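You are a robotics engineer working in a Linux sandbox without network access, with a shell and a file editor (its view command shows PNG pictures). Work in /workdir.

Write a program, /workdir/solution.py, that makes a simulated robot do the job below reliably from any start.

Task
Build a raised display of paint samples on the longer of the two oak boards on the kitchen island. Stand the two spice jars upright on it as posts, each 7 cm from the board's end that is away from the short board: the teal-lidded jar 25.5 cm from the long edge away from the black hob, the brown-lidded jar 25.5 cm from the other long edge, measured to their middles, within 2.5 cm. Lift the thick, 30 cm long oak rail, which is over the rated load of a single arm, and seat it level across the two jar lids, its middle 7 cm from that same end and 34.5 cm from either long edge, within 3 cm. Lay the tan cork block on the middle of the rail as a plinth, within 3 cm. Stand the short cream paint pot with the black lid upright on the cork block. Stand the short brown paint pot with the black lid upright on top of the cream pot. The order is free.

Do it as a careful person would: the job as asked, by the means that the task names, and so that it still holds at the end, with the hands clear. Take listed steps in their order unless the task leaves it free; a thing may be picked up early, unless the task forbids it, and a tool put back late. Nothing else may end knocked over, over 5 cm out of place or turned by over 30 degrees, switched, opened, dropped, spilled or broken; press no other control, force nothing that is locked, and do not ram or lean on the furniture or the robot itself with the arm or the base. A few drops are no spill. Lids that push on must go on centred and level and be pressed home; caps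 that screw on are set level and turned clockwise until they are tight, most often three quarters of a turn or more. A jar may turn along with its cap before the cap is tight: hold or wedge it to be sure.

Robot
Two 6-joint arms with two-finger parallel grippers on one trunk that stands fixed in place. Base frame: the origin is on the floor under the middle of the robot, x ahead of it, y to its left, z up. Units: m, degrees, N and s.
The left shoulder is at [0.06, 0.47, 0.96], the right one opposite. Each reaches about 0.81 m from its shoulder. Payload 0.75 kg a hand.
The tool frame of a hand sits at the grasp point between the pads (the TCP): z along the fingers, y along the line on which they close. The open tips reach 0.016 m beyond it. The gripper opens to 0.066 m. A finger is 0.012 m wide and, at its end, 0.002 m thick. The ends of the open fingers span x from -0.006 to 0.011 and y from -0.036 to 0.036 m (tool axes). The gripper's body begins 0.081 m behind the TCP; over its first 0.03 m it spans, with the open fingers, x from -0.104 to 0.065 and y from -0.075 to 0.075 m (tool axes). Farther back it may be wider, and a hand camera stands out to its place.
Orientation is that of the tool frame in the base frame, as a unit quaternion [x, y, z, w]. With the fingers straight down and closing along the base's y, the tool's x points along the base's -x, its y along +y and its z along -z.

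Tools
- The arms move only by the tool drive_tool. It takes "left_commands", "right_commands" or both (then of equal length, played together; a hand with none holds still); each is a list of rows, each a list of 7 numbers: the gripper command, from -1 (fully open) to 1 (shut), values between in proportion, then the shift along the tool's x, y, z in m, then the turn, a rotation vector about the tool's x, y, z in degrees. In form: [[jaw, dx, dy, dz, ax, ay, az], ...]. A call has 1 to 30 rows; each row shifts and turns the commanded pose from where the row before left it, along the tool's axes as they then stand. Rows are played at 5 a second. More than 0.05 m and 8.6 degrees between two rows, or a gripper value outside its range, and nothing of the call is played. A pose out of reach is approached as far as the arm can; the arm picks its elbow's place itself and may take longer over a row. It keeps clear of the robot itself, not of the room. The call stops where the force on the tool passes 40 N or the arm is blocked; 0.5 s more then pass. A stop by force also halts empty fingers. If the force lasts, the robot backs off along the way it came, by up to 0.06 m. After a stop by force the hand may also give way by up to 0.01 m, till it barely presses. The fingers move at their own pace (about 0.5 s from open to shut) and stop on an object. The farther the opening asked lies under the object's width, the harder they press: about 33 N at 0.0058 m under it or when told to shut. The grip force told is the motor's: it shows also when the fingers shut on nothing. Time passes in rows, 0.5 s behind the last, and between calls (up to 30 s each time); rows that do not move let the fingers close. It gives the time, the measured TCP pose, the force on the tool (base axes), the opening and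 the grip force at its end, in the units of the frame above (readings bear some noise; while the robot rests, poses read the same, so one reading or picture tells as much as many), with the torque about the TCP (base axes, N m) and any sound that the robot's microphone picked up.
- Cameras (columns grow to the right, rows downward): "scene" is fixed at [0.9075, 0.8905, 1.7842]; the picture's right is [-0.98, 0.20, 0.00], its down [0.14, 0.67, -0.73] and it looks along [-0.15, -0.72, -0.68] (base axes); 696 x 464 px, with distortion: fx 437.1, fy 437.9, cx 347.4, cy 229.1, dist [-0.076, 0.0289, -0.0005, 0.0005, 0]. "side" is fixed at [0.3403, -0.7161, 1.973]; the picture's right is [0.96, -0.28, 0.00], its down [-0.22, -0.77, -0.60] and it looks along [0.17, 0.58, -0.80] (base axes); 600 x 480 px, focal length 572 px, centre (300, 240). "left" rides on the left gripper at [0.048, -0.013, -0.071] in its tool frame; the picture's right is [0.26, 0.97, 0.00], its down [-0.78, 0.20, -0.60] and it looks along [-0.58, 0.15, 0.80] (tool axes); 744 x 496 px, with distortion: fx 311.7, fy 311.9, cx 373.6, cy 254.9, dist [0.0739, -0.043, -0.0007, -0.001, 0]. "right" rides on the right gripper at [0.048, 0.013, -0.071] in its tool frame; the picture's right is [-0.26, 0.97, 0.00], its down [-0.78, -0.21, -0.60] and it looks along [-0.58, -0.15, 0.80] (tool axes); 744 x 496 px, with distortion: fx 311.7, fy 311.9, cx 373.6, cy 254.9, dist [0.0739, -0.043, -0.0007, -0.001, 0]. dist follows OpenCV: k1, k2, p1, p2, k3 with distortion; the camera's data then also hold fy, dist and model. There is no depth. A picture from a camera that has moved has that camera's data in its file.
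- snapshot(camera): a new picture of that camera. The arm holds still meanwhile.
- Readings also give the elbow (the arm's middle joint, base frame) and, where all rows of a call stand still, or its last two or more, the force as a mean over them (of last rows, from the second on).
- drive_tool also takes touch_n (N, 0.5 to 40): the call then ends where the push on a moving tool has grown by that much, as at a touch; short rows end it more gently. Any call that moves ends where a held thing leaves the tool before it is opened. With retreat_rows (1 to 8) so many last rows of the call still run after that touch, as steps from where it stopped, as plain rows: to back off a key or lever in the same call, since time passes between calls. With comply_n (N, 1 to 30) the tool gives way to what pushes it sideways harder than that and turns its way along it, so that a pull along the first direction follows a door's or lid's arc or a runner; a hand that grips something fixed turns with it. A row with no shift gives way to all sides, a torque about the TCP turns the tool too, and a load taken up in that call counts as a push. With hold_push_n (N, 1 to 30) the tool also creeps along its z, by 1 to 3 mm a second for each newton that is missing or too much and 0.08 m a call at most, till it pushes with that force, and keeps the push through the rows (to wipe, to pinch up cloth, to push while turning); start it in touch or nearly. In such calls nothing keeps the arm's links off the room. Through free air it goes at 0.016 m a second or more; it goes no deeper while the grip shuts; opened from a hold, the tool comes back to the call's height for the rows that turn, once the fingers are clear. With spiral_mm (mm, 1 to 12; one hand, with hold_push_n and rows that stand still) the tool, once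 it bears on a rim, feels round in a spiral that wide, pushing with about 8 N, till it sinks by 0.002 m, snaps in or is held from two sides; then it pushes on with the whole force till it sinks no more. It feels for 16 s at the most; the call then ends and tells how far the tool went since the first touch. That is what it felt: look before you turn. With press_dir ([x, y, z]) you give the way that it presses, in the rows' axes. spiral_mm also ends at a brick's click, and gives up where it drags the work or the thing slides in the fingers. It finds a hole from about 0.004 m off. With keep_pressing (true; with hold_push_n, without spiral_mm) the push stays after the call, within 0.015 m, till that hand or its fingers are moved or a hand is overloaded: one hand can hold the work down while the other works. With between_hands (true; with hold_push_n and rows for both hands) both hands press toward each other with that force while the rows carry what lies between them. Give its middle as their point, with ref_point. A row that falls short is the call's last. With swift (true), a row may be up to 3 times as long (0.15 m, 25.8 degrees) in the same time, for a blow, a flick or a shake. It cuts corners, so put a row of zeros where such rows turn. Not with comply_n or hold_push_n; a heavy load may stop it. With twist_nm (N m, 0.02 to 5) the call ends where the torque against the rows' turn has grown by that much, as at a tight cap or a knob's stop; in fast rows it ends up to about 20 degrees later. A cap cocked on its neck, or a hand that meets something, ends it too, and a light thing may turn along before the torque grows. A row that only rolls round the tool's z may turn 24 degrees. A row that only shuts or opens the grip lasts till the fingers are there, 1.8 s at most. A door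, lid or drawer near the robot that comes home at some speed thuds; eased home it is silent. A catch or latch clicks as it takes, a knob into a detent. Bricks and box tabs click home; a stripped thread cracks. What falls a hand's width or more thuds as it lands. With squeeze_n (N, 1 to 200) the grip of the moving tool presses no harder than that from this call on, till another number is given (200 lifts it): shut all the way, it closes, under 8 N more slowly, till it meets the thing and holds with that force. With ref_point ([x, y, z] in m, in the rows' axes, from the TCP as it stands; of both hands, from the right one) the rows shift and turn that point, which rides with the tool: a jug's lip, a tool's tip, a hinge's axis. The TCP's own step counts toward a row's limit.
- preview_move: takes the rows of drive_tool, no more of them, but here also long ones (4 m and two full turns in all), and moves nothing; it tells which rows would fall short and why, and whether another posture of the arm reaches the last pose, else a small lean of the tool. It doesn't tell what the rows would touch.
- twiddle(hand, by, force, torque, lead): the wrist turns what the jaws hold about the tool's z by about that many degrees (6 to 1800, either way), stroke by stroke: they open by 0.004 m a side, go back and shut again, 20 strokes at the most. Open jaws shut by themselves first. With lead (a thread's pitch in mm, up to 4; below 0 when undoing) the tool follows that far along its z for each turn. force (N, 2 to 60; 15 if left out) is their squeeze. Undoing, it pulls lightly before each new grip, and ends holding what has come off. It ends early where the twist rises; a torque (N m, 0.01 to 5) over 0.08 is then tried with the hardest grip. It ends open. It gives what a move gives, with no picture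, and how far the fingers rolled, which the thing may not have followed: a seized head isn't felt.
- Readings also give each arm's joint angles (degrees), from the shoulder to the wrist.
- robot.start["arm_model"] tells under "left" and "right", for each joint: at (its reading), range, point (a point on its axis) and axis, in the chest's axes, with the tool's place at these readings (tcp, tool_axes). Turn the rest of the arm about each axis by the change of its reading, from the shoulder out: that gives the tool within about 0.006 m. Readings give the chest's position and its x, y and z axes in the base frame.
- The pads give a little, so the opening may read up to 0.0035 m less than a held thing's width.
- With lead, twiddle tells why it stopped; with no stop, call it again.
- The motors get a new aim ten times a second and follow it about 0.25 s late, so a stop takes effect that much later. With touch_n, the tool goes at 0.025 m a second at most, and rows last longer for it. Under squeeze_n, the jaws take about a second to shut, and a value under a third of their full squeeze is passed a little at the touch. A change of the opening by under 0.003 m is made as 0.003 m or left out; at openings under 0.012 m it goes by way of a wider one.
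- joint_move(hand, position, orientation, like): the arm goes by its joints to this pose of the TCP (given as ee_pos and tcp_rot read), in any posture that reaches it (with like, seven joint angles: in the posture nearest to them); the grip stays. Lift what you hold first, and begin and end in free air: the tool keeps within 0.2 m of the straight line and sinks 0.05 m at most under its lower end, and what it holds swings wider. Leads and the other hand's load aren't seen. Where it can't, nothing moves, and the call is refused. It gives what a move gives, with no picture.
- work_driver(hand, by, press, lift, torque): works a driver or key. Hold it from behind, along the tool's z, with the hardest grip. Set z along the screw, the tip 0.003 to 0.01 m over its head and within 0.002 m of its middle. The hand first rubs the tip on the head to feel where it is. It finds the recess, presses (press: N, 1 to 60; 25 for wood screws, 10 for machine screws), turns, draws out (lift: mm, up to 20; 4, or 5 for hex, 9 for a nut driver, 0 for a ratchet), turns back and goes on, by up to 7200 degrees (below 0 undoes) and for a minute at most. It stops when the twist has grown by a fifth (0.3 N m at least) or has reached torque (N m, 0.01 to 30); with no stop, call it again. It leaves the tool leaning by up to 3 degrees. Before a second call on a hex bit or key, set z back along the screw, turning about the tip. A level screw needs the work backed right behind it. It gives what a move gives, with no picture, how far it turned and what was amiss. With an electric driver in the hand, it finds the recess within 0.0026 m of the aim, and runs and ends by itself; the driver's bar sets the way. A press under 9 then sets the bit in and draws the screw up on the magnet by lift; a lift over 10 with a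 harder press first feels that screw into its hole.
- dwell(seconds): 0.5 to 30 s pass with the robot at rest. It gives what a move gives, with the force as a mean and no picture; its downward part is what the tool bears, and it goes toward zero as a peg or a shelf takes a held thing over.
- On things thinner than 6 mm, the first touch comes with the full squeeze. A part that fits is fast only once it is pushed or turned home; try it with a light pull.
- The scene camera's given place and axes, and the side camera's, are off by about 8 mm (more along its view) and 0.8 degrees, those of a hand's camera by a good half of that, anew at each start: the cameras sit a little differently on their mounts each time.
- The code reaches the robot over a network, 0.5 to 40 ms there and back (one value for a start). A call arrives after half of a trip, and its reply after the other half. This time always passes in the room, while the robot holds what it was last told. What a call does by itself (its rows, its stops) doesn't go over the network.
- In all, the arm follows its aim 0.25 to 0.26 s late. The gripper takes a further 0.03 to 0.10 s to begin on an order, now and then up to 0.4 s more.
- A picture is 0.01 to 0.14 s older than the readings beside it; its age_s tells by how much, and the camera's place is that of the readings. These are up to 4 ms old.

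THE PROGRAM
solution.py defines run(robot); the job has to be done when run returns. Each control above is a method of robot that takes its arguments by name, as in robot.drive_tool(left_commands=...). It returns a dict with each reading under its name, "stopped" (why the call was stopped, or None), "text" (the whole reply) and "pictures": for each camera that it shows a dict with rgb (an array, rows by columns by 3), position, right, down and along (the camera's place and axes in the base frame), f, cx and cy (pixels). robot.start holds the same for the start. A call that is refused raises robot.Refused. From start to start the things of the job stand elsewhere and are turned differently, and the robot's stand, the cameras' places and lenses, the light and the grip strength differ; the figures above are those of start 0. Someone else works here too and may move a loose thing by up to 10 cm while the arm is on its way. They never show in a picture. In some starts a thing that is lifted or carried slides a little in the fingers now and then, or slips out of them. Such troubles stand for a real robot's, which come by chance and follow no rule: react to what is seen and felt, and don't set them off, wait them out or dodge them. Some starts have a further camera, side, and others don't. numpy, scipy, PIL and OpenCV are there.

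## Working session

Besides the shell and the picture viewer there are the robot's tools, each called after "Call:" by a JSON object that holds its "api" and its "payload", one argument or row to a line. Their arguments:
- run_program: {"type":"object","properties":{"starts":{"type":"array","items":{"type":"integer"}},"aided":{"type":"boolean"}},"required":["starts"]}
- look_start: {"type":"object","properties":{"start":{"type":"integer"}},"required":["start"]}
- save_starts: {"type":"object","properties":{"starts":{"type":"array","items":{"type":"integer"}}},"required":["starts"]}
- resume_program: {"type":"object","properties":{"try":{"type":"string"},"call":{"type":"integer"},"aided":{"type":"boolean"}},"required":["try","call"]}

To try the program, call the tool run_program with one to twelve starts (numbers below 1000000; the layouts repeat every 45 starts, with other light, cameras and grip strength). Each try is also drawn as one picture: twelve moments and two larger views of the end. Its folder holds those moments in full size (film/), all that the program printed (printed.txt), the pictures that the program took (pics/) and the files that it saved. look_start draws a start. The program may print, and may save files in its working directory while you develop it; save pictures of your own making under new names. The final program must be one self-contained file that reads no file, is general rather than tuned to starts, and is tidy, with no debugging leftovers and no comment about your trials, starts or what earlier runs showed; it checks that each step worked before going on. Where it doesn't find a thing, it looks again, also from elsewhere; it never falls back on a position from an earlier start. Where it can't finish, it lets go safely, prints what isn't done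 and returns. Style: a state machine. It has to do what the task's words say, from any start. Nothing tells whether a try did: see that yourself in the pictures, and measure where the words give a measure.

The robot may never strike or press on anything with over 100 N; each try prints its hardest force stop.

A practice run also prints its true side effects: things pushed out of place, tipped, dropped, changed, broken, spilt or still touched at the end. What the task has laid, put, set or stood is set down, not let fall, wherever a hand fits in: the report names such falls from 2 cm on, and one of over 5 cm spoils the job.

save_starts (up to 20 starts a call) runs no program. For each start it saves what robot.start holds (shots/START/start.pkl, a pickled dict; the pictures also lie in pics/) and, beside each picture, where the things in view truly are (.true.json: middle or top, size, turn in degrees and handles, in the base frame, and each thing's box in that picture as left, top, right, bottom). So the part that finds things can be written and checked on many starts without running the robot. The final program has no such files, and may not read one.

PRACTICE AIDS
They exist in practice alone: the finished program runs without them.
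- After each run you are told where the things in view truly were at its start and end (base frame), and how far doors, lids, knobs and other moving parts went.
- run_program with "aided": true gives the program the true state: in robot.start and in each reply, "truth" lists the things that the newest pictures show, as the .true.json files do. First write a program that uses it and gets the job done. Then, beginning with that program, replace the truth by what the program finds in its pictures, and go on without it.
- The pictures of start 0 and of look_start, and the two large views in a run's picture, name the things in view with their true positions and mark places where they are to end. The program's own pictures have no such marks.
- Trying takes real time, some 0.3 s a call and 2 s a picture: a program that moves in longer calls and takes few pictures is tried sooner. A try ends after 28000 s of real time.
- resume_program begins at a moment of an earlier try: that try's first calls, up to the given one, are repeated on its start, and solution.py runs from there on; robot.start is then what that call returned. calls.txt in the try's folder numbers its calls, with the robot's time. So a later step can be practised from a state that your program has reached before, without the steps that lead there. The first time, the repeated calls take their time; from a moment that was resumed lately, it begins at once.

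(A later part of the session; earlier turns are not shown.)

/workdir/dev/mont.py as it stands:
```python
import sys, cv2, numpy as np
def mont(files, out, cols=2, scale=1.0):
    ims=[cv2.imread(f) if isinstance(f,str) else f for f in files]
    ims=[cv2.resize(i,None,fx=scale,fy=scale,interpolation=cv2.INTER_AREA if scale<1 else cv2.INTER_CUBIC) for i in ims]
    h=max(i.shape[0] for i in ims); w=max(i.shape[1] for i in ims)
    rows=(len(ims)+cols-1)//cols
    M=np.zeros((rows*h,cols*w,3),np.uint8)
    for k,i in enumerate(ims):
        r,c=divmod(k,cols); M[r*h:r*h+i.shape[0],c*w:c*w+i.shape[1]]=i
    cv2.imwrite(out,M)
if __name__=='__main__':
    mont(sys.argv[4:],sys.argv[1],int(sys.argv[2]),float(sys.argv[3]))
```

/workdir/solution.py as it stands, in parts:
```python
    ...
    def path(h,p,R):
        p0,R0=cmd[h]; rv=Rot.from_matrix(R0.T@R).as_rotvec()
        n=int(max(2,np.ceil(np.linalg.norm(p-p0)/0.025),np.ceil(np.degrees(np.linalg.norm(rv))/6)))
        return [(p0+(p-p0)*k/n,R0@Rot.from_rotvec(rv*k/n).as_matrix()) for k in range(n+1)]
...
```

Call:
{"api": "run_program", "payload": {
  "starts": [0,1,3,12],
  "aided": true
}}

```text
start 0: the program ran to its end; ended at 139 s after 110 calls; force stops 0; side effects: none; picture: runs/005_start0/film.png
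truly, at the start (base frame, m): spice jar middle [0.39, 0.25, 0.954], turned -180.0 degrees; long oak board top [0.884, 0.05, 0.904], turned -180.0 degrees; spice jar middle [0.39, -0.17, 0.954], turned -180.0 degrees; oak plinth rail middle [0.57, 0.04, 1.034], turned -90.0 degrees; cork sanding block middle [0.4, 0.34, 0.918], turned -180.0 degrees; cream touch-up paint pot middle [0.461, 0.194, 0.928], turned -26.0 degrees; brown touch-up paint pot middle [0.41, -0.26, 0.928], turned -180.0 degrees; lid middle [0.39, 0.25, 0.998], turned 180.0 degrees; lid middle [0.39, -0.17, 0.998], turned 180.0 degrees; white cable drum middle [0.57, 0.04, 0.959], turned 180.0 degrees
truly, at the end (base frame, m): spice jar middle [0.39, 0.25, 0.954], turned -180.0 degrees; long oak board top [0.884, 0.05, 0.904], turned -180.0 degrees; spice jar middle [0.39, -0.17, 0.954], turned -180.0 degrees; oak plinth rail middle [0.57, 0.04, 1.034], turned -90.0 degrees; cork sanding block middle [0.4, 0.34, 0.918], turned -180.0 degrees; cream touch-up paint pot middle [0.461, 0.194, 0.928], turned -26.0 degrees; brown touch-up paint pot middle [0.41, -0.26, 0.928], turned -180.0 degrees; lid middle [0.39, 0.25, 0.998], turned 180.0 degrees; lid middle [0.39, -0.17, 0.998], turned 180.0 degrees
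6.2, 49.9, 49.4, -144.3] [21.9, -8.7, 6.7] None
left [  8.  -4. -25.] [42.8, 9.3, 0.0, 87.7, 38.4, 19.6, -139.1] [15.6, -11.9, 3.6] None
right [-1. -4. -5.] [39.7, -5.3, 0.0, 80.9, 0.2, 90.7, 0.0] [-9.3, -7.7, -8.8] None
right [  4.   3. -12.] [44.4, -10.9, 0.0, 96.7, 0.1, 73.0, -0.1] [9.4, 9.4, 7.3] None
right [-0. -3. -8.] [50.3, 10.7, 0.0, 65.5, 0.1, 89.8, -0.1] [-10.6, -12.6, -11.1] None
right [ 2. -1. -8.] [32.1, 30.9, 0.0, 39.8, 0.2, 105.3, -0.5] [-22.1, -13.5, -14.1] None
right [  4.   1. -18.] [32.0, 1.0, 0.0, 85.4, 0.4, 57.9, -0.6] [13.0, 9.1, 7.8] None
right [ 5.  3. -6.] [33.2, -19.5, 0.0, 105.4, 0.0, 61.7, -0.2] [11.5, 6.4, 4.7] None
right [-2. -4. -5.] [39.3, -9.5, 0.0, 106.2, -0.3, 46.6, 0.2] [-8.0, -7.9, -3.1] None
right [ -4.   1. -10.] [24.4, 18.7, 0.0, 72.5, 0.0, 55.1, 0.0] [-16.5, -7.1, -7.3] None
right [  4.   1. -14.] [53.9, 9.3, 0.0, 64.8, 0.2, 79.4, -0.3] [-5.0, -7.8, -10.5] None
right [-2. -1. -7.] [34.8, 19.3, 0.0, 57.1, 0.1, 83.7, -0.3] [-17.1, -11.5, -11.4] None
right [  5.   2. -12.] [43.1, -11.7, 0.0, 104.0, 0.3, 50.9, -0.3] [10.0, 9.0, 5.4] None
right [-2.  0. -5.] [32.6, 7.3, 0.0, 81.3, 0.1, 89.0, -0.2] [-13.7, -8.0, -9.0] None
right [-1. -5. -9.] [53.5, 12.3, 0.0, 62.4, 0.3, 82.3, -0.1] [-10.1, -14.0, -8.8] None
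right [-2.  2. -6.] [30.9, 16.2, 0.0, 67.6, 0.4, 98.2, 43.4] [-11.9, -5.8, -4.9] None
right [  4.  -0. -13.] [42.3, -12.1, 0.0, 105.6, 1.9, 61.1, 5.7] [11.3, 8.5, 6.0] None
right [-2. -1. -9.] [28.9, 1.2, 0.0, 84.3, -12.8, 60.9, -67.5] [-13.0, -6.5, -6.7] None
right [  1.  -3. -11.] [57.9, 27.5, 0.0, 45.7, 8.2, 81.6, -2.6] [-12.8, -20.1, -11.4] None
right [  3.   3. -13.] [37.9, -12.4, 0.0, 96.5, -0.4, 66.8, -50.6] [9.1, 8.7, 8.4] None
right [ 0.  1. -8.] [43.6, 14.7, 0.0, 58.1, -6.9, 78.7, 68.5] [-14.1, -12.8, -13.8] None
right [  5.   3. -18.] [29.6, -0.2, 0.0, 91.8, -4.9, 59.3, 6.6] [13.5, 8.6, 6.2] None
right [ 2.  0. -9.] [37.1, 38.9, 0.0, 21.5, 1.2, 118.4, -105.7] [-16.4, -13.1, -11.6] None
right [-1. -0. -5.] [9.2, 21.9, 0.0, 61.7, 56.6, 69.8, -162.8] [2.5, 1.0, 6.9] None
right [  4.  -0. -24.] [45.3, 8.9, 0.0, 82.6, 30.0, 35.0, -118.1] [3.4, 2.1, -1.6] None
right [  0.  -2. -10.] [6.9, 6.3, 0.0, 85.1, 56.2, 55.4, -165.0] [-10.4, 0.1, -3.6] None
right [-1.  1. -8.] [29.8, 9.7, 0.0, 77.8, 38.9, 46.5, -138.2] [-13.1, -9.0, -5.9] None
right [  0.   2. -11.] [28.2, 34.1, 0.0, 47.6, 53.7, 49.2, -151.3] [-22.3, -9.2, -8.5] None
right [  9.   4. -26.] [14.3, 20.4, 0.0, 66.8, 52.8, 61.8, -159.3] [20.9, 6.1, 4.7] None

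start 1: the program ran to its end; ended at 138 s after 110 calls; force stops 0; side effects: none; picture: runs/005_start1/film.png
truly, at the start (base frame, m): spice jar middle [0.39, 0.25, 0.954], turned 180.0 degrees; long oak board top [0.884, 0.05, 0.904], turned 180.0 degrees; spice jar middle [0.39, -0.17, 0.954], turned 180.0 degrees; oak plinth rail middle [0.57, 0.04, 1.034], turned -90.0 degrees; cork sanding block middle [0.4, 0.34, 0.918], turned 180.0 degrees; cream touch-up paint pot middle [0.553, 0.335, 0.928], turned 159.0 degrees; brown touch-up paint pot middle [0.41, -0.26, 0.928], turned 180.0 degrees; lid middle [0.39, 0.25, 0.998], turned 180.0 degrees; lid middle [0.39, -0.17, 0.998], turned 180.0 degrees; white cable drum middle [0.57, 0.04, 0.959], turned 180.0 degrees
truly, at the end (base frame, m): spice jar middle [0.39, 0.25, 0.954], turned 180.0 degrees; long oak board top [0.884, 0.05, 0.904], turned 180.0 degrees; spice jar middle [0.39, -0.17, 0.954], turned 180.0 degrees; oak plinth rail middle [0.57, 0.04, 1.034], turned -90.0 degrees; cork sanding block middle [0.4, 0.34, 0.918], turned 180.0 degrees; cream touch-up paint pot middle [0.553, 0.335, 0.928], turned 159.0 degrees; brown touch-up paint pot middle [0.41, -0.26, 0.928], turned 180.0 degrees; lid middle [0.39, 0.25, 0.998], turned 180.0 degrees; lid middle [0.39, -0.17, 0.998], turned 180.0 degrees
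0, 65.4, 49.3, 49.8, -143.6] [21.7, -10.1, 6.7] None
left [  7.  -4. -25.] [42.9, 9.1, 0.0, 88.0, 38.4, 19.3, -139.2] [14.4, -11.1, 3.8] None
right [-1. -2. -6.] [39.9, -5.3, 0.0, 81.0, 0.0, 90.4, 0.0] [-9.2, -8.2, -8.7] None
right [  3.   1. -10.] [44.3, -11.2, 0.0, 96.5, 0.1, 73.5, -0.1] [9.9, 8.2, 7.3] None
right [ 2. -2. -5.] [50.2, 11.3, 0.0, 64.1, -0.1, 90.5, 0.0] [-9.2, -12.9, -10.3] None
right [-2. -0. -7.] [32.4, 30.3, 0.0, 40.5, 0.2, 105.3, -0.3] [-20.0, -12.8, -12.8] None
right [  4.   3. -16.] [32.3, 1.1, 0.0, 85.1, 0.1, 57.8, -0.1] [11.8, 9.0, 6.1] None
right [ 4.  2. -7.] [33.3, -19.7, 0.0, 105.8, -0.1, 61.6, 0.0] [9.3, 4.7, 5.3] None
right [-2. -3. -6.] [39.3, -9.4, 0.0, 106.2, -0.2, 46.7, 0.3] [-7.6, -7.9, -4.4] None
right [-3.  1. -9.] [24.3, 19.0, 0.0, 71.8, 0.0, 55.5, -0.4] [-16.1, -6.3, -7.2] None
right [  3.   1. -14.] [54.0, 9.3, 0.0, 64.9, 0.1, 79.4, -0.2] [-3.5, -7.6, -10.1] None
right [-2.  1. -8.] [34.9, 19.8, 0.0, 56.7, 0.2, 83.9, -0.3] [-16.0, -10.8, -10.4] None
right [  5.   0. -11.] [42.9, -12.1, 0.0, 104.3, 0.5, 50.6, -0.6] [8.9, 7.4, 5.7] None
right [-3. -0. -6.] [32.5, 7.2, 0.0, 81.5, 0.2, 89.0, -0.2] [-12.6, -8.0, -7.6] None
right [-0. -3. -9.] [53.5, 12.4, 0.0, 62.4, 0.1, 81.8, 0.2] [-9.2, -13.8, -9.0] None
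right [-2.  0. -5.] [30.8, 16.2, 0.0, 67.6, 0.4, 98.5, 43.1] [-14.8, -8.9, -8.4] None
right [  4.   0. -12.] [42.4, -12.1, 0.0, 105.4, 1.9, 61.2, 5.8] [9.8, 7.7, 4.5] None
right [-3. -0. -8.] [29.1, 1.1, 0.0, 84.0, -12.8, 61.1, -67.7] [-12.4, -6.2, -6.3] None
right [ 2. -1. -9.] [57.9, 28.3, 0.0, 44.1, 8.2, 82.5, -2.2] [-11.6, -19.6, -10.3] None
right [  4.   4. -13.] [38.0, -12.2, 0.0, 96.3, -0.2, 66.7, -50.8] [8.2, 8.2, 7.7] None
right [  1.  -1. -10.] [43.5, 14.6, 0.0, 58.4, -7.0, 78.6, 68.6] [-11.4, -13.2, -11.0] None
right [  3.   4. -16.] [29.8, -0.4, 0.0, 91.7, -5.0, 59.4, 6.6] [12.4, 7.8, 4.8] None
right [ 2.  0. -8.] [37.1, 38.5, 0.0, 22.3, 1.1, 117.8, -105.8] [-17.2, -13.2, -10.1] None
right [ 0.  0. -9.] [9.2, 22.5, 0.0, 61.2, 56.3, 70.2, -162.4] [-8.1, -1.0, 0.0] None
right [  5.   1. -25.] [45.4, 9.2, 0.0, 82.2, 29.6, 35.0, -117.8] [5.9, 3.5, -0.5] None
right [  1.   1. -11.] [7.2, 6.5, 0.0, 84.9, 56.2, 55.4, -164.8] [-14.4, -0.7, -6.1] None
right [ 0. -1. -9.] [29.6, 9.7, 0.0, 78.0, 39.1, 46.4, -138.5] [-11.0, -9.3, -6.5] None
right [ -0.   1. -13.] [28.1, 33.7, 0.0, 48.5, 53.9, 49.0, -152.0] [-20.5, -9.2, -6.3] None
right [  8.   5. -25.] [14.4, 20.2, 0.0, 66.9, 53.0, 61.8, -159.4] [19.1, 5.6, 4.8] None

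start 3: the program ran to its end; ended at 122 s after 110 calls; force stops 0; side effects: none; picture: runs/005_start3/film.png
truly, at the start (base frame, m): spice jar middle [0.44, 0.3, 0.954], turned -180.0 degrees; long oak board top [0.934, 0.1, 0.904], turned -180.0 degrees; spice jar middle [0.44, -0.12, 0.954], turned -180.0 degrees; oak plinth rail middle [0.62, 0.09, 1.034], turned -90.0 degrees; cork sanding block middle [0.45, 0.39, 0.918], turned -180.0 degrees; cream touch-up paint pot middle [0.574, 0.227, 0.928], turned 89.0 degrees; brown touch-up paint pot middle [0.46, -0.21, 0.928], turned -180.0 degrees; lid middle [0.44, 0.3, 0.998], turned 180.0 degrees; lid middle [0.44, -0.12, 0.998], turned 180.0 degrees; white cable drum middle [0.62, 0.09, 0.959], turned 180.0 degrees
truly, at the end (base frame, m): spice jar middle [0.44, 0.3, 0.954], turned -180.0 degrees; long oak board top [0.934, 0.1, 0.904], turned -180.0 degrees; spice jar middle [0.44, -0.12, 0.954], turned -180.0 degrees; oak plinth rail middle [0.62, 0.09, 1.034], turned -90.0 degrees; cork sanding block middle [0.45, 0.39, 0.918], turned -180.0 degrees; cream touch-up paint pot middle [0.574, 0.227, 0.928], turned 89.0 degrees; brown touch-up paint pot middle [0.46, -0.21, 0.928], turned -180.0 degrees; lid middle [0.44, 0.3, 0.998], turned 180.0 degrees; lid middle [0.44, -0.12, 0.998], turned 180.0 degrees
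168.5] [22.8, -3.0, 4.3] None
left [  3.   1. -13.] [18.4, 45.9, 0.0, 28.8, 60.9, 61.7, -144.6] [-28.6, 10.0, -9.9] None
right [-1. -3. -6.] [40.7, 9.6, 0.0, 62.6, 0.1, 94.5, 0.2] [-11.7, -9.4, -9.5] None
right [-1. -4. -8.] [46.5, 13.5, 0.0, 52.7, 0.0, 82.4, -0.1] [-11.8, -13.0, -12.0] None
right [-0. -2. -8.] [48.5, 19.5, 0.0, 46.5, -0.1, 87.2, -0.1] [-14.3, -15.9, -15.8] None
right [ 3. -1. -9.] [58.0, 40.6, 0.0, 21.5, 0.2, 87.8, -0.1] [-11.8, -18.6, -11.6] None
right [  2.   6. -21.] [44.1, 19.0, 0.0, 57.4, -0.2, 78.9, 0.2] [16.1, 16.4, 9.3] None
right [  4.   3. -21.] [54.2, 17.8, 0.0, 63.4, -0.1, 71.2, 0.1] [11.4, 16.3, 8.0] None
right [ -3.  -1. -10.] [25.2, 20.5, 0.0, 62.1, 0.1, 64.7, -0.7] [-16.3, -8.3, -6.9] None
right [ 2. -1. -8.] [27.5, 21.5, 0.0, 51.5, -0.1, 75.4, 0.0] [-18.8, -10.6, -13.0] None
right [  6.   2. -17.] [31.4, 1.5, 0.0, 81.0, 0.0, 62.8, 0.1] [13.7, 7.5, 8.6] None
right [ -3.  -0. -10.] [27.1, 13.8, 0.0, 67.6, 0.0, 62.7, -0.1] [-14.5, -6.4, -8.7] None
right [  6.   3. -16.] [38.8, 1.2, 0.0, 82.2, -0.2, 67.1, -0.1] [12.9, 9.6, 5.0] None
right [ 2. -0. -8.] [46.2, 22.8, 0.0, 40.1, -0.1, 90.3, 0.1] [-15.2, -15.3, -16.0] None
right [  1.   2. -20.] [30.1, 12.4, 0.0, 75.6, 0.1, 62.7, -0.1] [17.1, 10.4, 6.9] None
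right [  4.   4. -14.] [35.9, 0.8, 0.0, 77.8, 1.4, 77.2, -30.4] [9.0, 5.5, 1.8] None
right [1. 1. 1.] [40.6, 2.6, 0.0, 83.3, -1.7, 86.4, -10.0] [1.8, 1.7, 4.0] None
right [-1. -0. -9.] [52.3, 30.5, 0.0, 41.1, -12.2, 85.4, 82.4] [-13.3, -16.7, -10.0] None
right [  0.   3. -21.] [43.5, 18.8, 0.0, 73.0, -14.8, 62.0, 79.2] [15.4, 14.8, 5.4] None
right [-1.  0. -8.] [39.8, 25.6, 0.0, 45.8, -6.6, 91.9, 93.2] [-17.7, -14.9, -13.1] None
right [  4.   5. -19.] [39.9, 13.4, 0.0, 64.1, -7.9, 82.1, -38.0] [15.5, 14.0, 10.7] None
right [ 0.  1. -9.] [58.6, 41.5, 0.0, 23.6, 0.7, 80.2, 65.5] [-12.5, -20.2, -10.6] None
right [  5.   7. -19.] [38.2, 30.5, 0.0, 28.8, 1.3, 115.2, -65.9] [21.8, 18.0, 16.8] None
right [ -0.   1. -11.] [14.3, 30.4, 0.0, 52.7, 57.7, 56.8, -145.1] [-22.3, -5.2, -7.0] None
right [  3.  -0. -10.] [34.8, 45.8, 0.0, 21.0, 32.1, 59.3, -120.0] [-19.5, -12.0, -7.9] None
right [  4.   2. -23.] [9.8, 34.5, 0.0, 48.2, 64.6, 74.1, -159.8] [-7.3, -0.7, -7.7] None
right [  5.   1. -16.] [21.4, -3.2, 0.0, 103.1, 71.9, 44.6, -166.1] [14.2, 3.9, 2.2] None
right [-1. -1. -9.] [47.0, 17.4, 0.0, 68.1, 13.6, 35.8, -114.7] [-14.0, -13.2, -8.5] None
right [  3.   6. -20.] [45.0, 7.9, 0.0, 83.2, 30.5, 35.5, -118.7] [12.9, 13.4, 5.4] None

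start 12: the program ran to its end; ended at 140 s after 110 calls; force stops 0; side effects: none; picture: runs/005_start12/film.png
truly, at the start (base frame, m): spice jar middle [0.39, 0.25, 0.954], turned 180.0 degrees; long oak board top [0.884, 0.05, 0.904], turned 180.0 degrees; spice jar middle [0.39, -0.17, 0.954], turned 180.0 degrees; oak plinth rail middle [0.57, 0.04, 1.034], turned -90.0 degrees; cork sanding block middle [0.4, 0.34, 0.918], turned 180.0 degrees; cream touch-up paint pot middle [0.581, 0.241, 0.928], turned -153.0 degrees; brown touch-up paint pot middle [0.41, -0.26, 0.928], turned 180.0 degrees; lid middle [0.39, 0.25, 0.998], turned 180.0 degrees; lid middle [0.39, -0.17, 0.998], turned 180.0 degrees; white cable drum middle [0.57, 0.04, 0.959], turned -180.0 degrees
truly, at the end (base frame, m): spice jar middle [0.39, 0.25, 0.954], turned 180.0 degrees; long oak board top [0.884, 0.05, 0.904], turned 180.0 degrees; spice jar middle [0.39, -0.17, 0.954], turned 180.0 degrees; oak plinth rail middle [0.57, 0.04, 1.034], turned -90.0 degrees; cork sanding block middle [0.4, 0.34, 0.918], turned 180.0 degrees; cream touch-up paint pot middle [0.581, 0.241, 0.928], turned -153.0 degrees; brown touch-up paint pot middle [0.41, -0.26, 0.928], turned 180.0 degrees; lid middle [0.39, 0.25, 0.998], turned 180.0 degrees; lid middle [0.39, -0.17, 0.998], turned 180.0 degrees
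.4, 49.9, -143.7] [21.6, -10.8, 6.2] None
left [  7.  -5. -24.] [42.9, 9.2, 0.0, 87.5, 38.3, 19.8, -138.9] [14.3, -10.2, 1.6] None
right [-1. -4. -6.] [39.7, -5.4, 0.0, 81.0, 0.1, 90.7, -0.1] [-10.3, -10.2, -10.9] None
right [ 4.  1. -9.] [44.2, -10.9, 0.0, 96.1, 0.2, 73.8, -0.3] [11.2, 10.3, 7.7] None
right [-0. -3. -6.] [50.3, 11.0, 0.0, 64.6, -0.1, 90.4, 0.0] [-11.8, -15.6, -13.1] None
right [-2.  1. -7.] [32.5, 30.2, 0.0, 40.9, 0.2, 105.0, -0.2] [-24.5, -15.4, -16.0] None
right [  4.   3. -19.] [32.4, 1.1, 0.0, 85.4, -0.1, 57.8, -0.1] [16.6, 9.4, 8.2] None
right [ 6.  2. -9.] [33.1, -19.3, 0.0, 105.8, -0.1, 61.2, 0.0] [11.7, 6.6, 6.3] None
right [-1. -3. -6.] [39.2, -9.4, 0.0, 106.1, -0.1, 46.5, 0.2] [-6.7, -6.3, -2.7] None
right [-3.  0. -7.] [24.2, 18.9, 0.0, 71.7, 0.1, 55.7, -0.1] [-19.3, -8.4, -8.6] None
right [  3.   2. -16.] [54.1, 9.4, 0.0, 64.9, 0.1, 79.5, -0.2] [-4.0, -7.6, -12.1] None
right [-2.  2. -7.] [35.1, 19.8, 0.0, 56.3, 0.1, 84.1, -0.1] [-18.5, -12.5, -13.9] None
right [  5.   2. -12.] [43.1, -11.6, 0.0, 103.8, 0.4, 51.0, -0.3] [12.1, 9.9, 7.2] None
right [-2.  1. -5.] [32.6, 7.2, 0.0, 81.5, 0.1, 88.9, -0.1] [-15.0, -9.4, -9.5] None
right [ 1. -3. -7.] [53.4, 12.7, 0.0, 61.5, 0.3, 82.3, 0.0] [-12.1, -16.7, -13.5] None
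right [-1. -0. -5.] [30.6, 16.3, 0.0, 67.4, 0.5, 98.5, 42.9] [-14.2, -8.6, -7.5] None
right [  3.   1. -12.] [42.5, -12.2, 0.0, 105.6, 2.0, 61.0, 5.6] [12.1, 9.7, 6.5] None
right [-4.  0. -9.] [29.4, 1.1, 0.0, 84.1, -13.1, 61.4, -67.2] [-14.3, -7.4, -7.7] None
right [ 2. -1. -9.] [58.0, 27.9, 0.0, 44.8, 8.0, 81.9, -2.3] [-14.0, -23.9, -16.6] None
right [  3.   5. -12.] [38.3, -12.1, 0.0, 95.9, -0.5, 67.2, -50.6] [11.3, 9.9, 9.3] None
right [ 1. -1. -9.] [43.3, 14.4, 0.0, 58.5, -6.8, 78.5, 68.4] [-14.9, -16.1, -15.6] None
right [  4.   4. -16.] [29.7, -0.5, 0.0, 91.9, -5.1, 59.0, 6.5] [15.5, 10.5, 7.5] None
right [ 2. -0. -8.] [37.2, 38.0, 0.0, 23.1, 0.8, 117.5, -106.1] [-15.5, -12.1, -11.8] None
right [ 1.  0. -8.] [9.2, 22.5, 0.0, 61.0, 56.3, 70.3, -162.4] [-7.9, -1.2, -1.2] None
right [  5.   2. -27.] [45.3, 9.7, 0.0, 81.8, 29.5, 35.7, -117.5] [1.3, 0.5, -4.7] None
right [  0.   1. -11.] [7.2, 6.5, 0.0, 85.2, 56.4, 55.3, -164.9] [-17.5, -0.5, -7.5] None
right [-0. -2. -9.] [29.4, 9.5, 0.0, 78.4, 39.5, 46.3, -138.8] [-15.2, -9.4, -8.6] None
right [  0.   2. -14.] [28.1, 33.9, 0.0, 48.5, 54.4, 49.0, -152.2] [-25.9, -11.3, -8.6] None
right [  9.   4. -26.] [14.3, 20.5, 0.0, 66.6, 53.1, 62.1, -159.2] [23.5, 5.4, 5.6] None
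```

```bash
cd /workdir; ls runs; head -30 runs/005*/printed.txt
```

```text
004_start0
005_start0
005_start1
005_start12
005_start3
==> runs/005_start0/printed.txt <==
left [ 3. -4. -8.] [29.6, -12.4, 0.0, 88.8, -0.1, 90.3, 0.4] [12.1, -7.2, 9.7] None
left [ 0.  0. -7.] [41.2, 21.6, 0.0, 38.9, -0.1, 99.2, 0.4] [-15.3, 14.2, -15.6] None
left [  5.  -5. -12.] [43.5, -4.7, 0.0, 76.0, -0.1, 94.3, 0.0] [11.7, -9.4, 9.1] None
left [-2.  0. -8.] [46.5, 18.2, 0.0, 57.7, -0.1, 77.4, 0.3] [-13.0, 15.4, -10.0] None
left [  4.  -5. -15.] [29.0, 10.3, 0.0, 68.7, 0.1, 106.9, 0.4] [16.2, -10.2, 7.7] None
left [  3.  -3. -17.] [14.2, 6.7, 0.0, 76.1, -0.2, 72.4, 0.0] [17.2, -4.5, 8.8] None
left [ -0.   0. -11.] [46.0, 24.0, 0.0, 48.2, -0.1, 71.8, 0.7] [-16.7, 17.7, -14.3] None
left [ 1. -1. -8.] [23.9, 24.1, 0.0, 41.5, 0.1, 87.2, 0.2] [-23.4, 10.2, -17.0] None
left [  8.  -4. -16.] [21.2, 13.5, 0.0, 63.6, 0.0, 98.7, 0.1] [18.0, -7.0, 8.0] None
left [  0.   1. -11.] [37.2, 31.0, 0.0, 40.6, 0.2, 74.0, 0.2] [-20.4, 16.3, -11.4] None
left [  0.  -2. -10.] [16.8, 30.0, 0.0, 28.6, 0.2, 103.7, 0.1] [-22.9, 6.3, -16.3] None
left [  1.  -1. -10.] [52.9, 14.0, 0.0, 52.3, 0.0, 107.4, 0.3] [-9.2, 12.1, -15.4] None
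left [  4.  -6. -11.] [25.5, -3.3, 0.0, 91.6, -0.1, 82.6, 0.4] [14.1, -6.1, 7.1] None
left [-2. -3. -9.] [17.4, 29.3, 0.0, 47.5, 1.0, 86.4, -82.5] [-24.8, 7.6, -12.2] None
left [  5.  -3. -14.] [41.6, 5.9, 0.0, 63.9, 0.4, 114.1, -46.4] [0.2, 0.3, -9.6] None
left [  6.  -5. -12.] [26.3, -7.7, 0.0, 82.7, 14.2, 80.0, -94.3] [13.3, -7.1, 10.9] None
left [  2.  -3. -10.] [22.6, -17.4, 0.0, 104.8, 9.8, 70.4, -61.2] [11.5, -5.4, 8.0] None
left [ 1.  1. -4.] [50.6, -5.4, 0.0, 85.2, -2.7, 80.4, 86.5] [-7.9, 10.6, -10.6] None
left [ 2. -2. -7.] [20.6, -12.2, 0.0, 97.3, 9.4, 66.6, -117.6] [7.0, -3.5, 8.4] None
left [ 4.  1. -5.] [50.1, 16.8, 0.0, 54.1, 2.0, 104.5, -59.0] [-12.9, 16.6, -14.7] None
left [-1. -3. -7.] [42.3, 18.9, 0.0, 45.8, -6.3, 98.4, 0.4] [-15.9, 14.4, -15.5] None
left [-1. -1. -2.] [5.5, -16.1, 0.0, 112.6, 68.7, 56.9, -170.1] [-0.9, -2.4, 3.6] None
left [  0.   3. -11.] [10.2, 23.9, 0.0, 56.4, 47.9, 69.8, -154.9] [-21.7, 4.5, -10.9] None
left [  6.  -1. -22.] [35.4, 9.3, 0.0, 86.4, 57.6, 36.6, -160.4] [16.0, -9.9, 3.7] None
left [ -0.   0. -13.] [26.3, 33.1, 0.0, 43.4, 39.7, 57.9, -129.2] [-25.2, 11.2, -12.0] None
left [  7.  -3. -29.] [24.7, 22.1, 0.0, 66.2, 49.9, 49.4, -144.3] [21.9, -8.7, 6.7] None
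left [  8.  -4. -25.] [42.8, 9.3, 0.0, 87.7, 38.4, 19.6, -139.1] [15.6, -11.9, 3.6] None
right [-1. -4. -5.] [39.7, -5.3, 0.0, 80.9, 0.2, 90.7, 0.0] [-9.3, -7.7, -8.8] None
right [  4.   3. -12.] [44.4, -10.9, 0.0, 96.7, 0.1, 73.0, -0.1] [9.4, 9.4, 7.3] None
right [-0. -3. -8.] [50.3, 10.7, 0.0, 65.5, 0.1, 89.8, -0.1] [-10.6, -12.6, -11.1] None

==> runs/005_start1/printed.txt <==
left [ 3. -3. -8.] [29.6, -12.5, 0.0, 88.8, -0.2, 90.4, 0.4] [10.1, -7.4, 9.5] None
left [ 1.  2. -7.] [40.9, 21.0, 0.0, 40.0, 0.0, 98.3, 0.0] [-17.1, 13.4, -17.8] None
left [ 5. -3. -9.] [43.2, -4.7, 0.0, 75.5, 0.0, 94.9, -0.2] [10.1, -9.2, 10.3] None
left [-0.  3. -9.] [46.2, 18.2, 0.0, 57.9, 0.0, 77.3, 0.0] [-13.5, 14.1, -9.1] None
left [  5.  -5. -12.] [28.8, 10.5, 0.0, 67.8, 0.2, 107.4, 0.2] [15.5, -9.4, 6.9] None
left [  4.  -2. -18.] [13.9, 6.7, 0.0, 76.1, 0.0, 72.4, -0.3] [17.6, -5.0, 9.1] None
left [ -0.   1. -10.] [45.9, 23.8, 0.0, 48.2, -0.2, 71.8, 0.3] [-15.2, 17.5, -14.9] None
left [-1. -4. -8.] [24.3, 24.0, 0.0, 41.7, -0.1, 87.3, 0.2] [-21.8, 9.9, -17.4] None
left [  7.  -5. -15.] [21.2, 13.4, 0.0, 63.6, 0.1, 98.8, 0.1] [18.1, -8.2, 7.5] None
left [ -2.   2. -11.] [37.3, 30.0, 0.0, 42.5, 0.1, 72.9, 0.2] [-18.3, 13.7, -10.2] None
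left [-0. -2. -9.] [16.8, 29.8, 0.0, 28.9, 0.2, 103.6, 0.3] [-21.0, 6.6, -17.3] None
left [  4.  -1. -10.] [52.5, 14.7, 0.0, 51.3, 0.1, 107.8, -0.2] [-9.0, 11.9, -14.2] None
left [  2.  -3. -12.] [25.0, -3.7, 0.0, 92.2, 0.3, 82.6, 0.0] [13.4, -7.9, 7.0] None
left [ -0.  -0. -10.] [16.9, 29.3, 0.0, 47.9, 1.3, 85.8, -82.8] [-22.9, 7.1, -12.4] None
left [  7.  -4. -11.] [41.4, 6.0, 0.0, 63.1, 0.5, 113.9, -46.6] [12.3, -9.6, 8.7] None
left [  5.  -3. -12.] [26.4, -7.8, 0.0, 82.7, 13.6, 80.3, -93.9] [13.0, -6.5, 10.7] None
left [ 1. -3. -8.] [22.6, -17.5, 0.0, 104.7, 9.6, 70.8, -60.9] [11.4, -5.4, 7.5] None
left [ 1. -0. -6.] [50.6, -5.3, 0.0, 85.6, -2.7, 79.8, 86.6] [-7.8, 11.0, -11.1] None
left [ 1. -2. -8.] [20.8, -12.3, 0.0, 97.6, 9.0, 66.4, -117.1] [1.6, -2.5, 0.6] None
left [ 2.  1. -7.] [50.2, 16.7, 0.0, 54.8, 1.8, 104.4, -58.6] [-12.2, 15.0, -13.5] None
left [-0. -2. -8.] [42.1, 18.8, 0.0, 46.1, -6.2, 98.0, 0.2] [-16.6, 15.4, -17.7] None
left [ 1. -0. -2.] [5.3, -15.9, 0.0, 112.4, 68.8, 57.2, -170.3] [-0.2, -1.7, 5.3] None
left [  2.   1. -11.] [10.4, 24.7, 0.0, 54.9, 47.5, 70.4, -154.2] [-21.4, 4.0, -11.8] None
left [  8.  -5. -24.] [35.5, 10.2, 0.0, 85.3, 57.1, 36.8, -160.0] [16.2, -10.1, 3.5] None
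left [  1.  -1. -12.] [26.5, 34.0, 0.0, 41.4, 38.7, 58.8, -128.2] [-24.9, 11.6, -11.9] None
left [  7.  -4. -28.] [24.8, 22.4, 0.0, 65.4, 49.3, 49.8, -143.6] [21.7, -10.1, 6.7] None
left [  7.  -4. -25.] [42.9, 9.1, 0.0, 88.0, 38.4, 19.3, -139.2] [14.4, -11.1, 3.8] None
right [-1. -2. -6.] [39.9, -5.3, 0.0, 81.0, 0.0, 90.4, 0.0] [-9.2, -8.2, -8.7] None
right [  3.   1. -10.] [44.3, -11.2, 0.0, 96.5, 0.1, 73.5, -0.1] [9.9, 8.2, 7.3] None
right [ 2. -2. -5.] [50.2, 11.3, 0.0, 64.1, -0.1, 90.5, 0.0] [-9.2, -12.9, -10.3] None

==> runs/005_start12/printed.txt <==
left [ 3. -3. -8.] [29.6, -12.4, 0.0, 88.9, -0.1, 90.3, 0.4] [9.9, -6.4, 8.4] None
left [ 1.  2. -7.] [41.0, 21.3, 0.0, 39.3, -0.1, 98.9, 0.4] [-15.7, 14.1, -16.4] None
left [  7.  -4. -10.] [43.2, -4.4, 0.0, 75.4, -0.1, 94.7, -0.3] [11.2, -9.2, 8.7] None
left [-2.  3. -8.] [46.3, 17.7, 0.0, 58.6, -0.2, 77.0, 0.4] [-12.3, 13.5, -8.6] None
left [  5.  -6. -14.] [29.0, 10.4, 0.0, 68.2, 0.1, 107.0, 0.2] [15.8, -9.0, 6.7] None
left [  3.  -3. -17.] [14.2, 6.7, 0.0, 75.9, -0.3, 72.6, 0.0] [16.3, -5.2, 8.4] None
left [ 1.  2. -9.] [45.7, 23.9, 0.0, 47.9, 0.0, 72.1, -0.1] [-16.4, 15.9, -13.1] None
left [-0. -2. -7.] [24.1, 23.8, 0.0, 42.0, 0.0, 87.1, 0.1] [-20.7, 9.8, -15.4] None
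left [  4.  -3. -17.] [21.1, 12.6, 0.0, 65.0, 0.1, 98.2, 0.0] [17.7, -8.0, 7.5] None
left [  2.   2. -11.] [37.1, 31.3, 0.0, 40.3, 0.3, 74.0, -0.1] [-18.6, 14.7, -11.4] None
left [ 2. -4. -5.] [16.9, 30.9, 0.0, 26.2, 0.1, 104.4, 0.3] [0.4, -0.7, 2.5] None
left [ 2. -1. -7.] [52.8, 14.4, 0.0, 51.4, -0.3, 107.8, 0.1] [-9.6, 13.0, -13.5] None
left [  2.  -3. -10.] [25.1, -3.8, 0.0, 91.9, 0.0, 82.8, 0.3] [12.8, -5.6, 6.2] None
left [-1. -2. -9.] [17.2, 29.1, 0.0, 48.1, 1.0, 85.7, -82.6] [-23.7, 6.0, -10.3] None
left [  7.  -4. -14.] [41.4, 6.0, 0.0, 63.7, 0.5, 113.7, -46.6] [8.4, -6.2, 3.4] None
left [  6.  -3. -11.] [26.1, -7.4, 0.0, 82.2, 13.9, 80.7, -94.0] [12.6, -6.7, 11.0] None
left [ 2. -3. -8.] [22.4, -17.3, 0.0, 104.4, 9.9, 71.0, -61.3] [12.1, -4.4, 6.8] None
left [ 2. -0. -6.] [50.4, -5.2, 0.0, 85.4, -2.4, 80.0, 86.4] [-7.3, 10.3, -10.2] None
left [  2.  -3. -11.] [20.9, -12.1, 0.0, 97.7, 9.1, 66.2, -117.2] [5.3, -2.6, 0.8] None
left [ 2.  1. -7.] [50.3, 16.4, 0.0, 55.3, 1.7, 103.8, -58.8] [-12.2, 13.8, -12.9] None
left [ 0. -2. -6.] [42.0, 19.0, 0.0, 45.5, -6.1, 98.4, 0.2] [-15.9, 13.7, -15.8] None
left [ 1. -0. -2.] [5.4, -15.9, 0.0, 112.3, 68.5, 57.0, -169.8] [-1.0, -1.5, 4.9] None
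left [  1.   2. -10.] [10.2, 24.5, 0.0, 55.0, 47.9, 70.7, -154.6] [-12.5, 3.4, -4.3] None
left [  9.  -4. -23.] [35.4, 10.2, 0.0, 85.0, 56.6, 37.1, -159.4] [16.0, -10.0, 3.1] None
left [  2.  -2. -11.] [26.5, 34.4, 0.0, 40.8, 38.8, 58.9, -128.0] [-25.6, 11.3, -11.7] None
left [  6.  -4. -28.] [24.9, 22.3, 0.0, 65.6, 49.4, 49.9, -143.7] [21.6, -10.8, 6.2] None
left [  7.  -5. -24.] [42.9, 9.2, 0.0, 87.5, 38.3, 19.8, -138.9] [14.3, -10.2, 1.6] None
right [-1. -4. -6.] [39.7, -5.4, 0.0, 81.0, 0.1, 90.7, -0.1] [-10.3, -10.2, -10.9] None
right [ 4.  1. -9.] [44.2, -10.9, 0.0, 96.1, 0.2, 73.8, -0.3] [11.2, 10.3, 7.7] None
right [-0. -3. -6.] [50.3, 11.0, 0.0, 64.6, -0.1, 90.4, 0.0] [-11.8, -15.6, -13.1] None

==> runs/005_start3/printed.txt <==
left [ 4. -2. -9.] [18.4, -7.6, 0.0, 84.1, -0.1, 90.3, 0.3] [13.0, -5.4, 9.3] None
left [ 2.  3. -8.] [32.8, 24.4, 0.0, 34.6, 0.0, 100.3, 0.0] [-19.1, 13.7, -19.9] None
left [  4.  -5. -10.] [32.8, -3.0, 0.0, 73.8, -0.2, 94.9, 0.0] [11.9, -7.9, 10.1] None
left [ -1.   3. -10.] [38.6, 18.6, 0.0, 57.5, 0.0, 77.3, -0.1] [-16.2, 13.2, -10.6] None
left [  5.  -4. -15.] [19.3, 16.1, 0.0, 60.3, 0.1, 109.4, -0.1] [17.2, -7.2, 7.9] None
left [  3.  -1. -21.] [7.1, 15.1, 0.0, 65.0, 0.0, 75.0, -0.3] [19.4, -3.4, 10.1] None
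left [ 1.  2. -9.] [38.8, 25.3, 0.0, 45.5, 0.0, 73.4, 0.1] [-19.8, 17.3, -15.4] None
left [  1.  -1. -12.] [13.1, 19.8, 0.0, 53.5, 0.0, 102.2, 0.0] [-15.6, 2.6, -12.4] None
left [  1.   2. -10.] [30.7, 37.0, 0.0, 29.7, 0.1, 78.8, 0.2] [-23.7, 14.7, -13.1] None
left [  8.  -5. -14.] [43.1, 14.9, 0.0, 51.9, 0.0, 107.4, -0.2] [16.9, -15.1, 13.1] None
left [ 4. -1. -9.] [15.3, 2.0, 0.0, 84.9, -0.1, 83.8, -0.4] [14.1, -4.4, 7.7] None
left [  4.  -1. -14.] [11.3, -7.9, 0.0, 95.6, 0.0, 55.9, -0.3] [13.5, -4.1, 7.6] None
left [-1.  2. -6.] [23.2, -7.7, 0.0, 81.9, 0.1, 76.3, -0.2] [-11.3, 6.0, -13.5] None
left [ 5. -2. -8.] [14.3, -20.7, 0.0, 99.0, 7.0, 71.5, 11.1] [10.4, -3.4, 9.8] None
left [-1.  1. -0.] [21.0, -18.9, 0.0, 109.1, 5.2, 50.9, 39.3] [1.9, 0.9, 7.2] None
left [-1. -1. -8.] [8.1, 14.1, 0.0, 57.2, 7.5, 86.6, -25.7] [-15.0, 1.2, -10.7] None
left [ 3. -0. -8.] [13.7, -16.6, 0.0, 110.1, -13.9, 54.1, 72.3] [12.7, -2.6, 6.7] None
left [-1.  2. -5.] [22.9, -10.7, 0.0, 96.6, 1.2, 73.9, -35.7] [-10.3, 6.2, -10.0] None
left [ 2.  3. -7.] [43.8, 12.5, 0.0, 63.9, -1.7, 78.8, 41.4] [-12.1, 13.8, -12.7] None
left [ 1. -1. -1.] [16.4, 10.7, 0.0, 76.4, 6.5, 76.2, 35.6] [-0.4, 0.2, 3.3] None
left [ 0. -2. -5.] [8.8, 12.5, 0.0, 68.0, -0.4, 98.6, 86.6] [-18.9, 1.9, -12.0] None
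left [  7.  -1. -19.] [23.6, 6.2, 0.0, 86.3, 53.2, 50.5, -158.9] [17.6, -6.4, 5.2] None
left [  5.  -4. -18.] [18.6, 1.3, 0.0, 95.4, 63.4, 48.0, -168.3] [15.6, -5.6, 5.1] None
left [ -1.  -2. -10.] [16.4, 3.2, 0.0, 87.5, 50.0, 51.4, -151.5] [-15.3, 2.6, -8.9] None
left [ -1.  -1. -11.] [10.7, 19.7, 0.0, 72.0, 69.0, 59.7, -164.3] [-19.2, 1.3, -7.0] None
left [  7.   0. -24.] [11.2, 19.6, 0.0, 72.4, 63.2, 53.5, -168.5] [22.8, -3.0, 4.3] None
left [  3.   1. -13.] [18.4, 45.9, 0.0, 28.8, 60.9, 61.7, -144.6] [-28.6, 10.0, -9.9] None
right [-1. -3. -6.] [40.7, 9.6, 0.0, 62.6, 0.1, 94.5, 0.2] [-11.7, -9.4, -9.5] None
right [-1. -4. -8.] [46.5, 13.5, 0.0, 52.7, 0.0, 82.4, -0.1] [-11.8, -13.0, -12.0] None
right [-0. -2. -8.] [48.5, 19.5, 0.0, 46.5, -0.1, 87.2, -0.1] [-14.3, -15.9, -15.8] None
```

```bash
cd /workdir
python3 - <<'E'
import sys,glob; sys.path.insert(0,'dev')
from mont import mont
fs=[]
for s,idx in ((1,(0,5,23,28)),(3,(2,13,30,50)),(12,(0,8,27,51))):
    f=sorted(glob.glob(f'runs/005_start{s}/pics/*.png'))[4:]
    fs+=[f[i] for i in idx]
mont(fs,'view/a.png',4,0.55)
E
```

```text
(no output)
```

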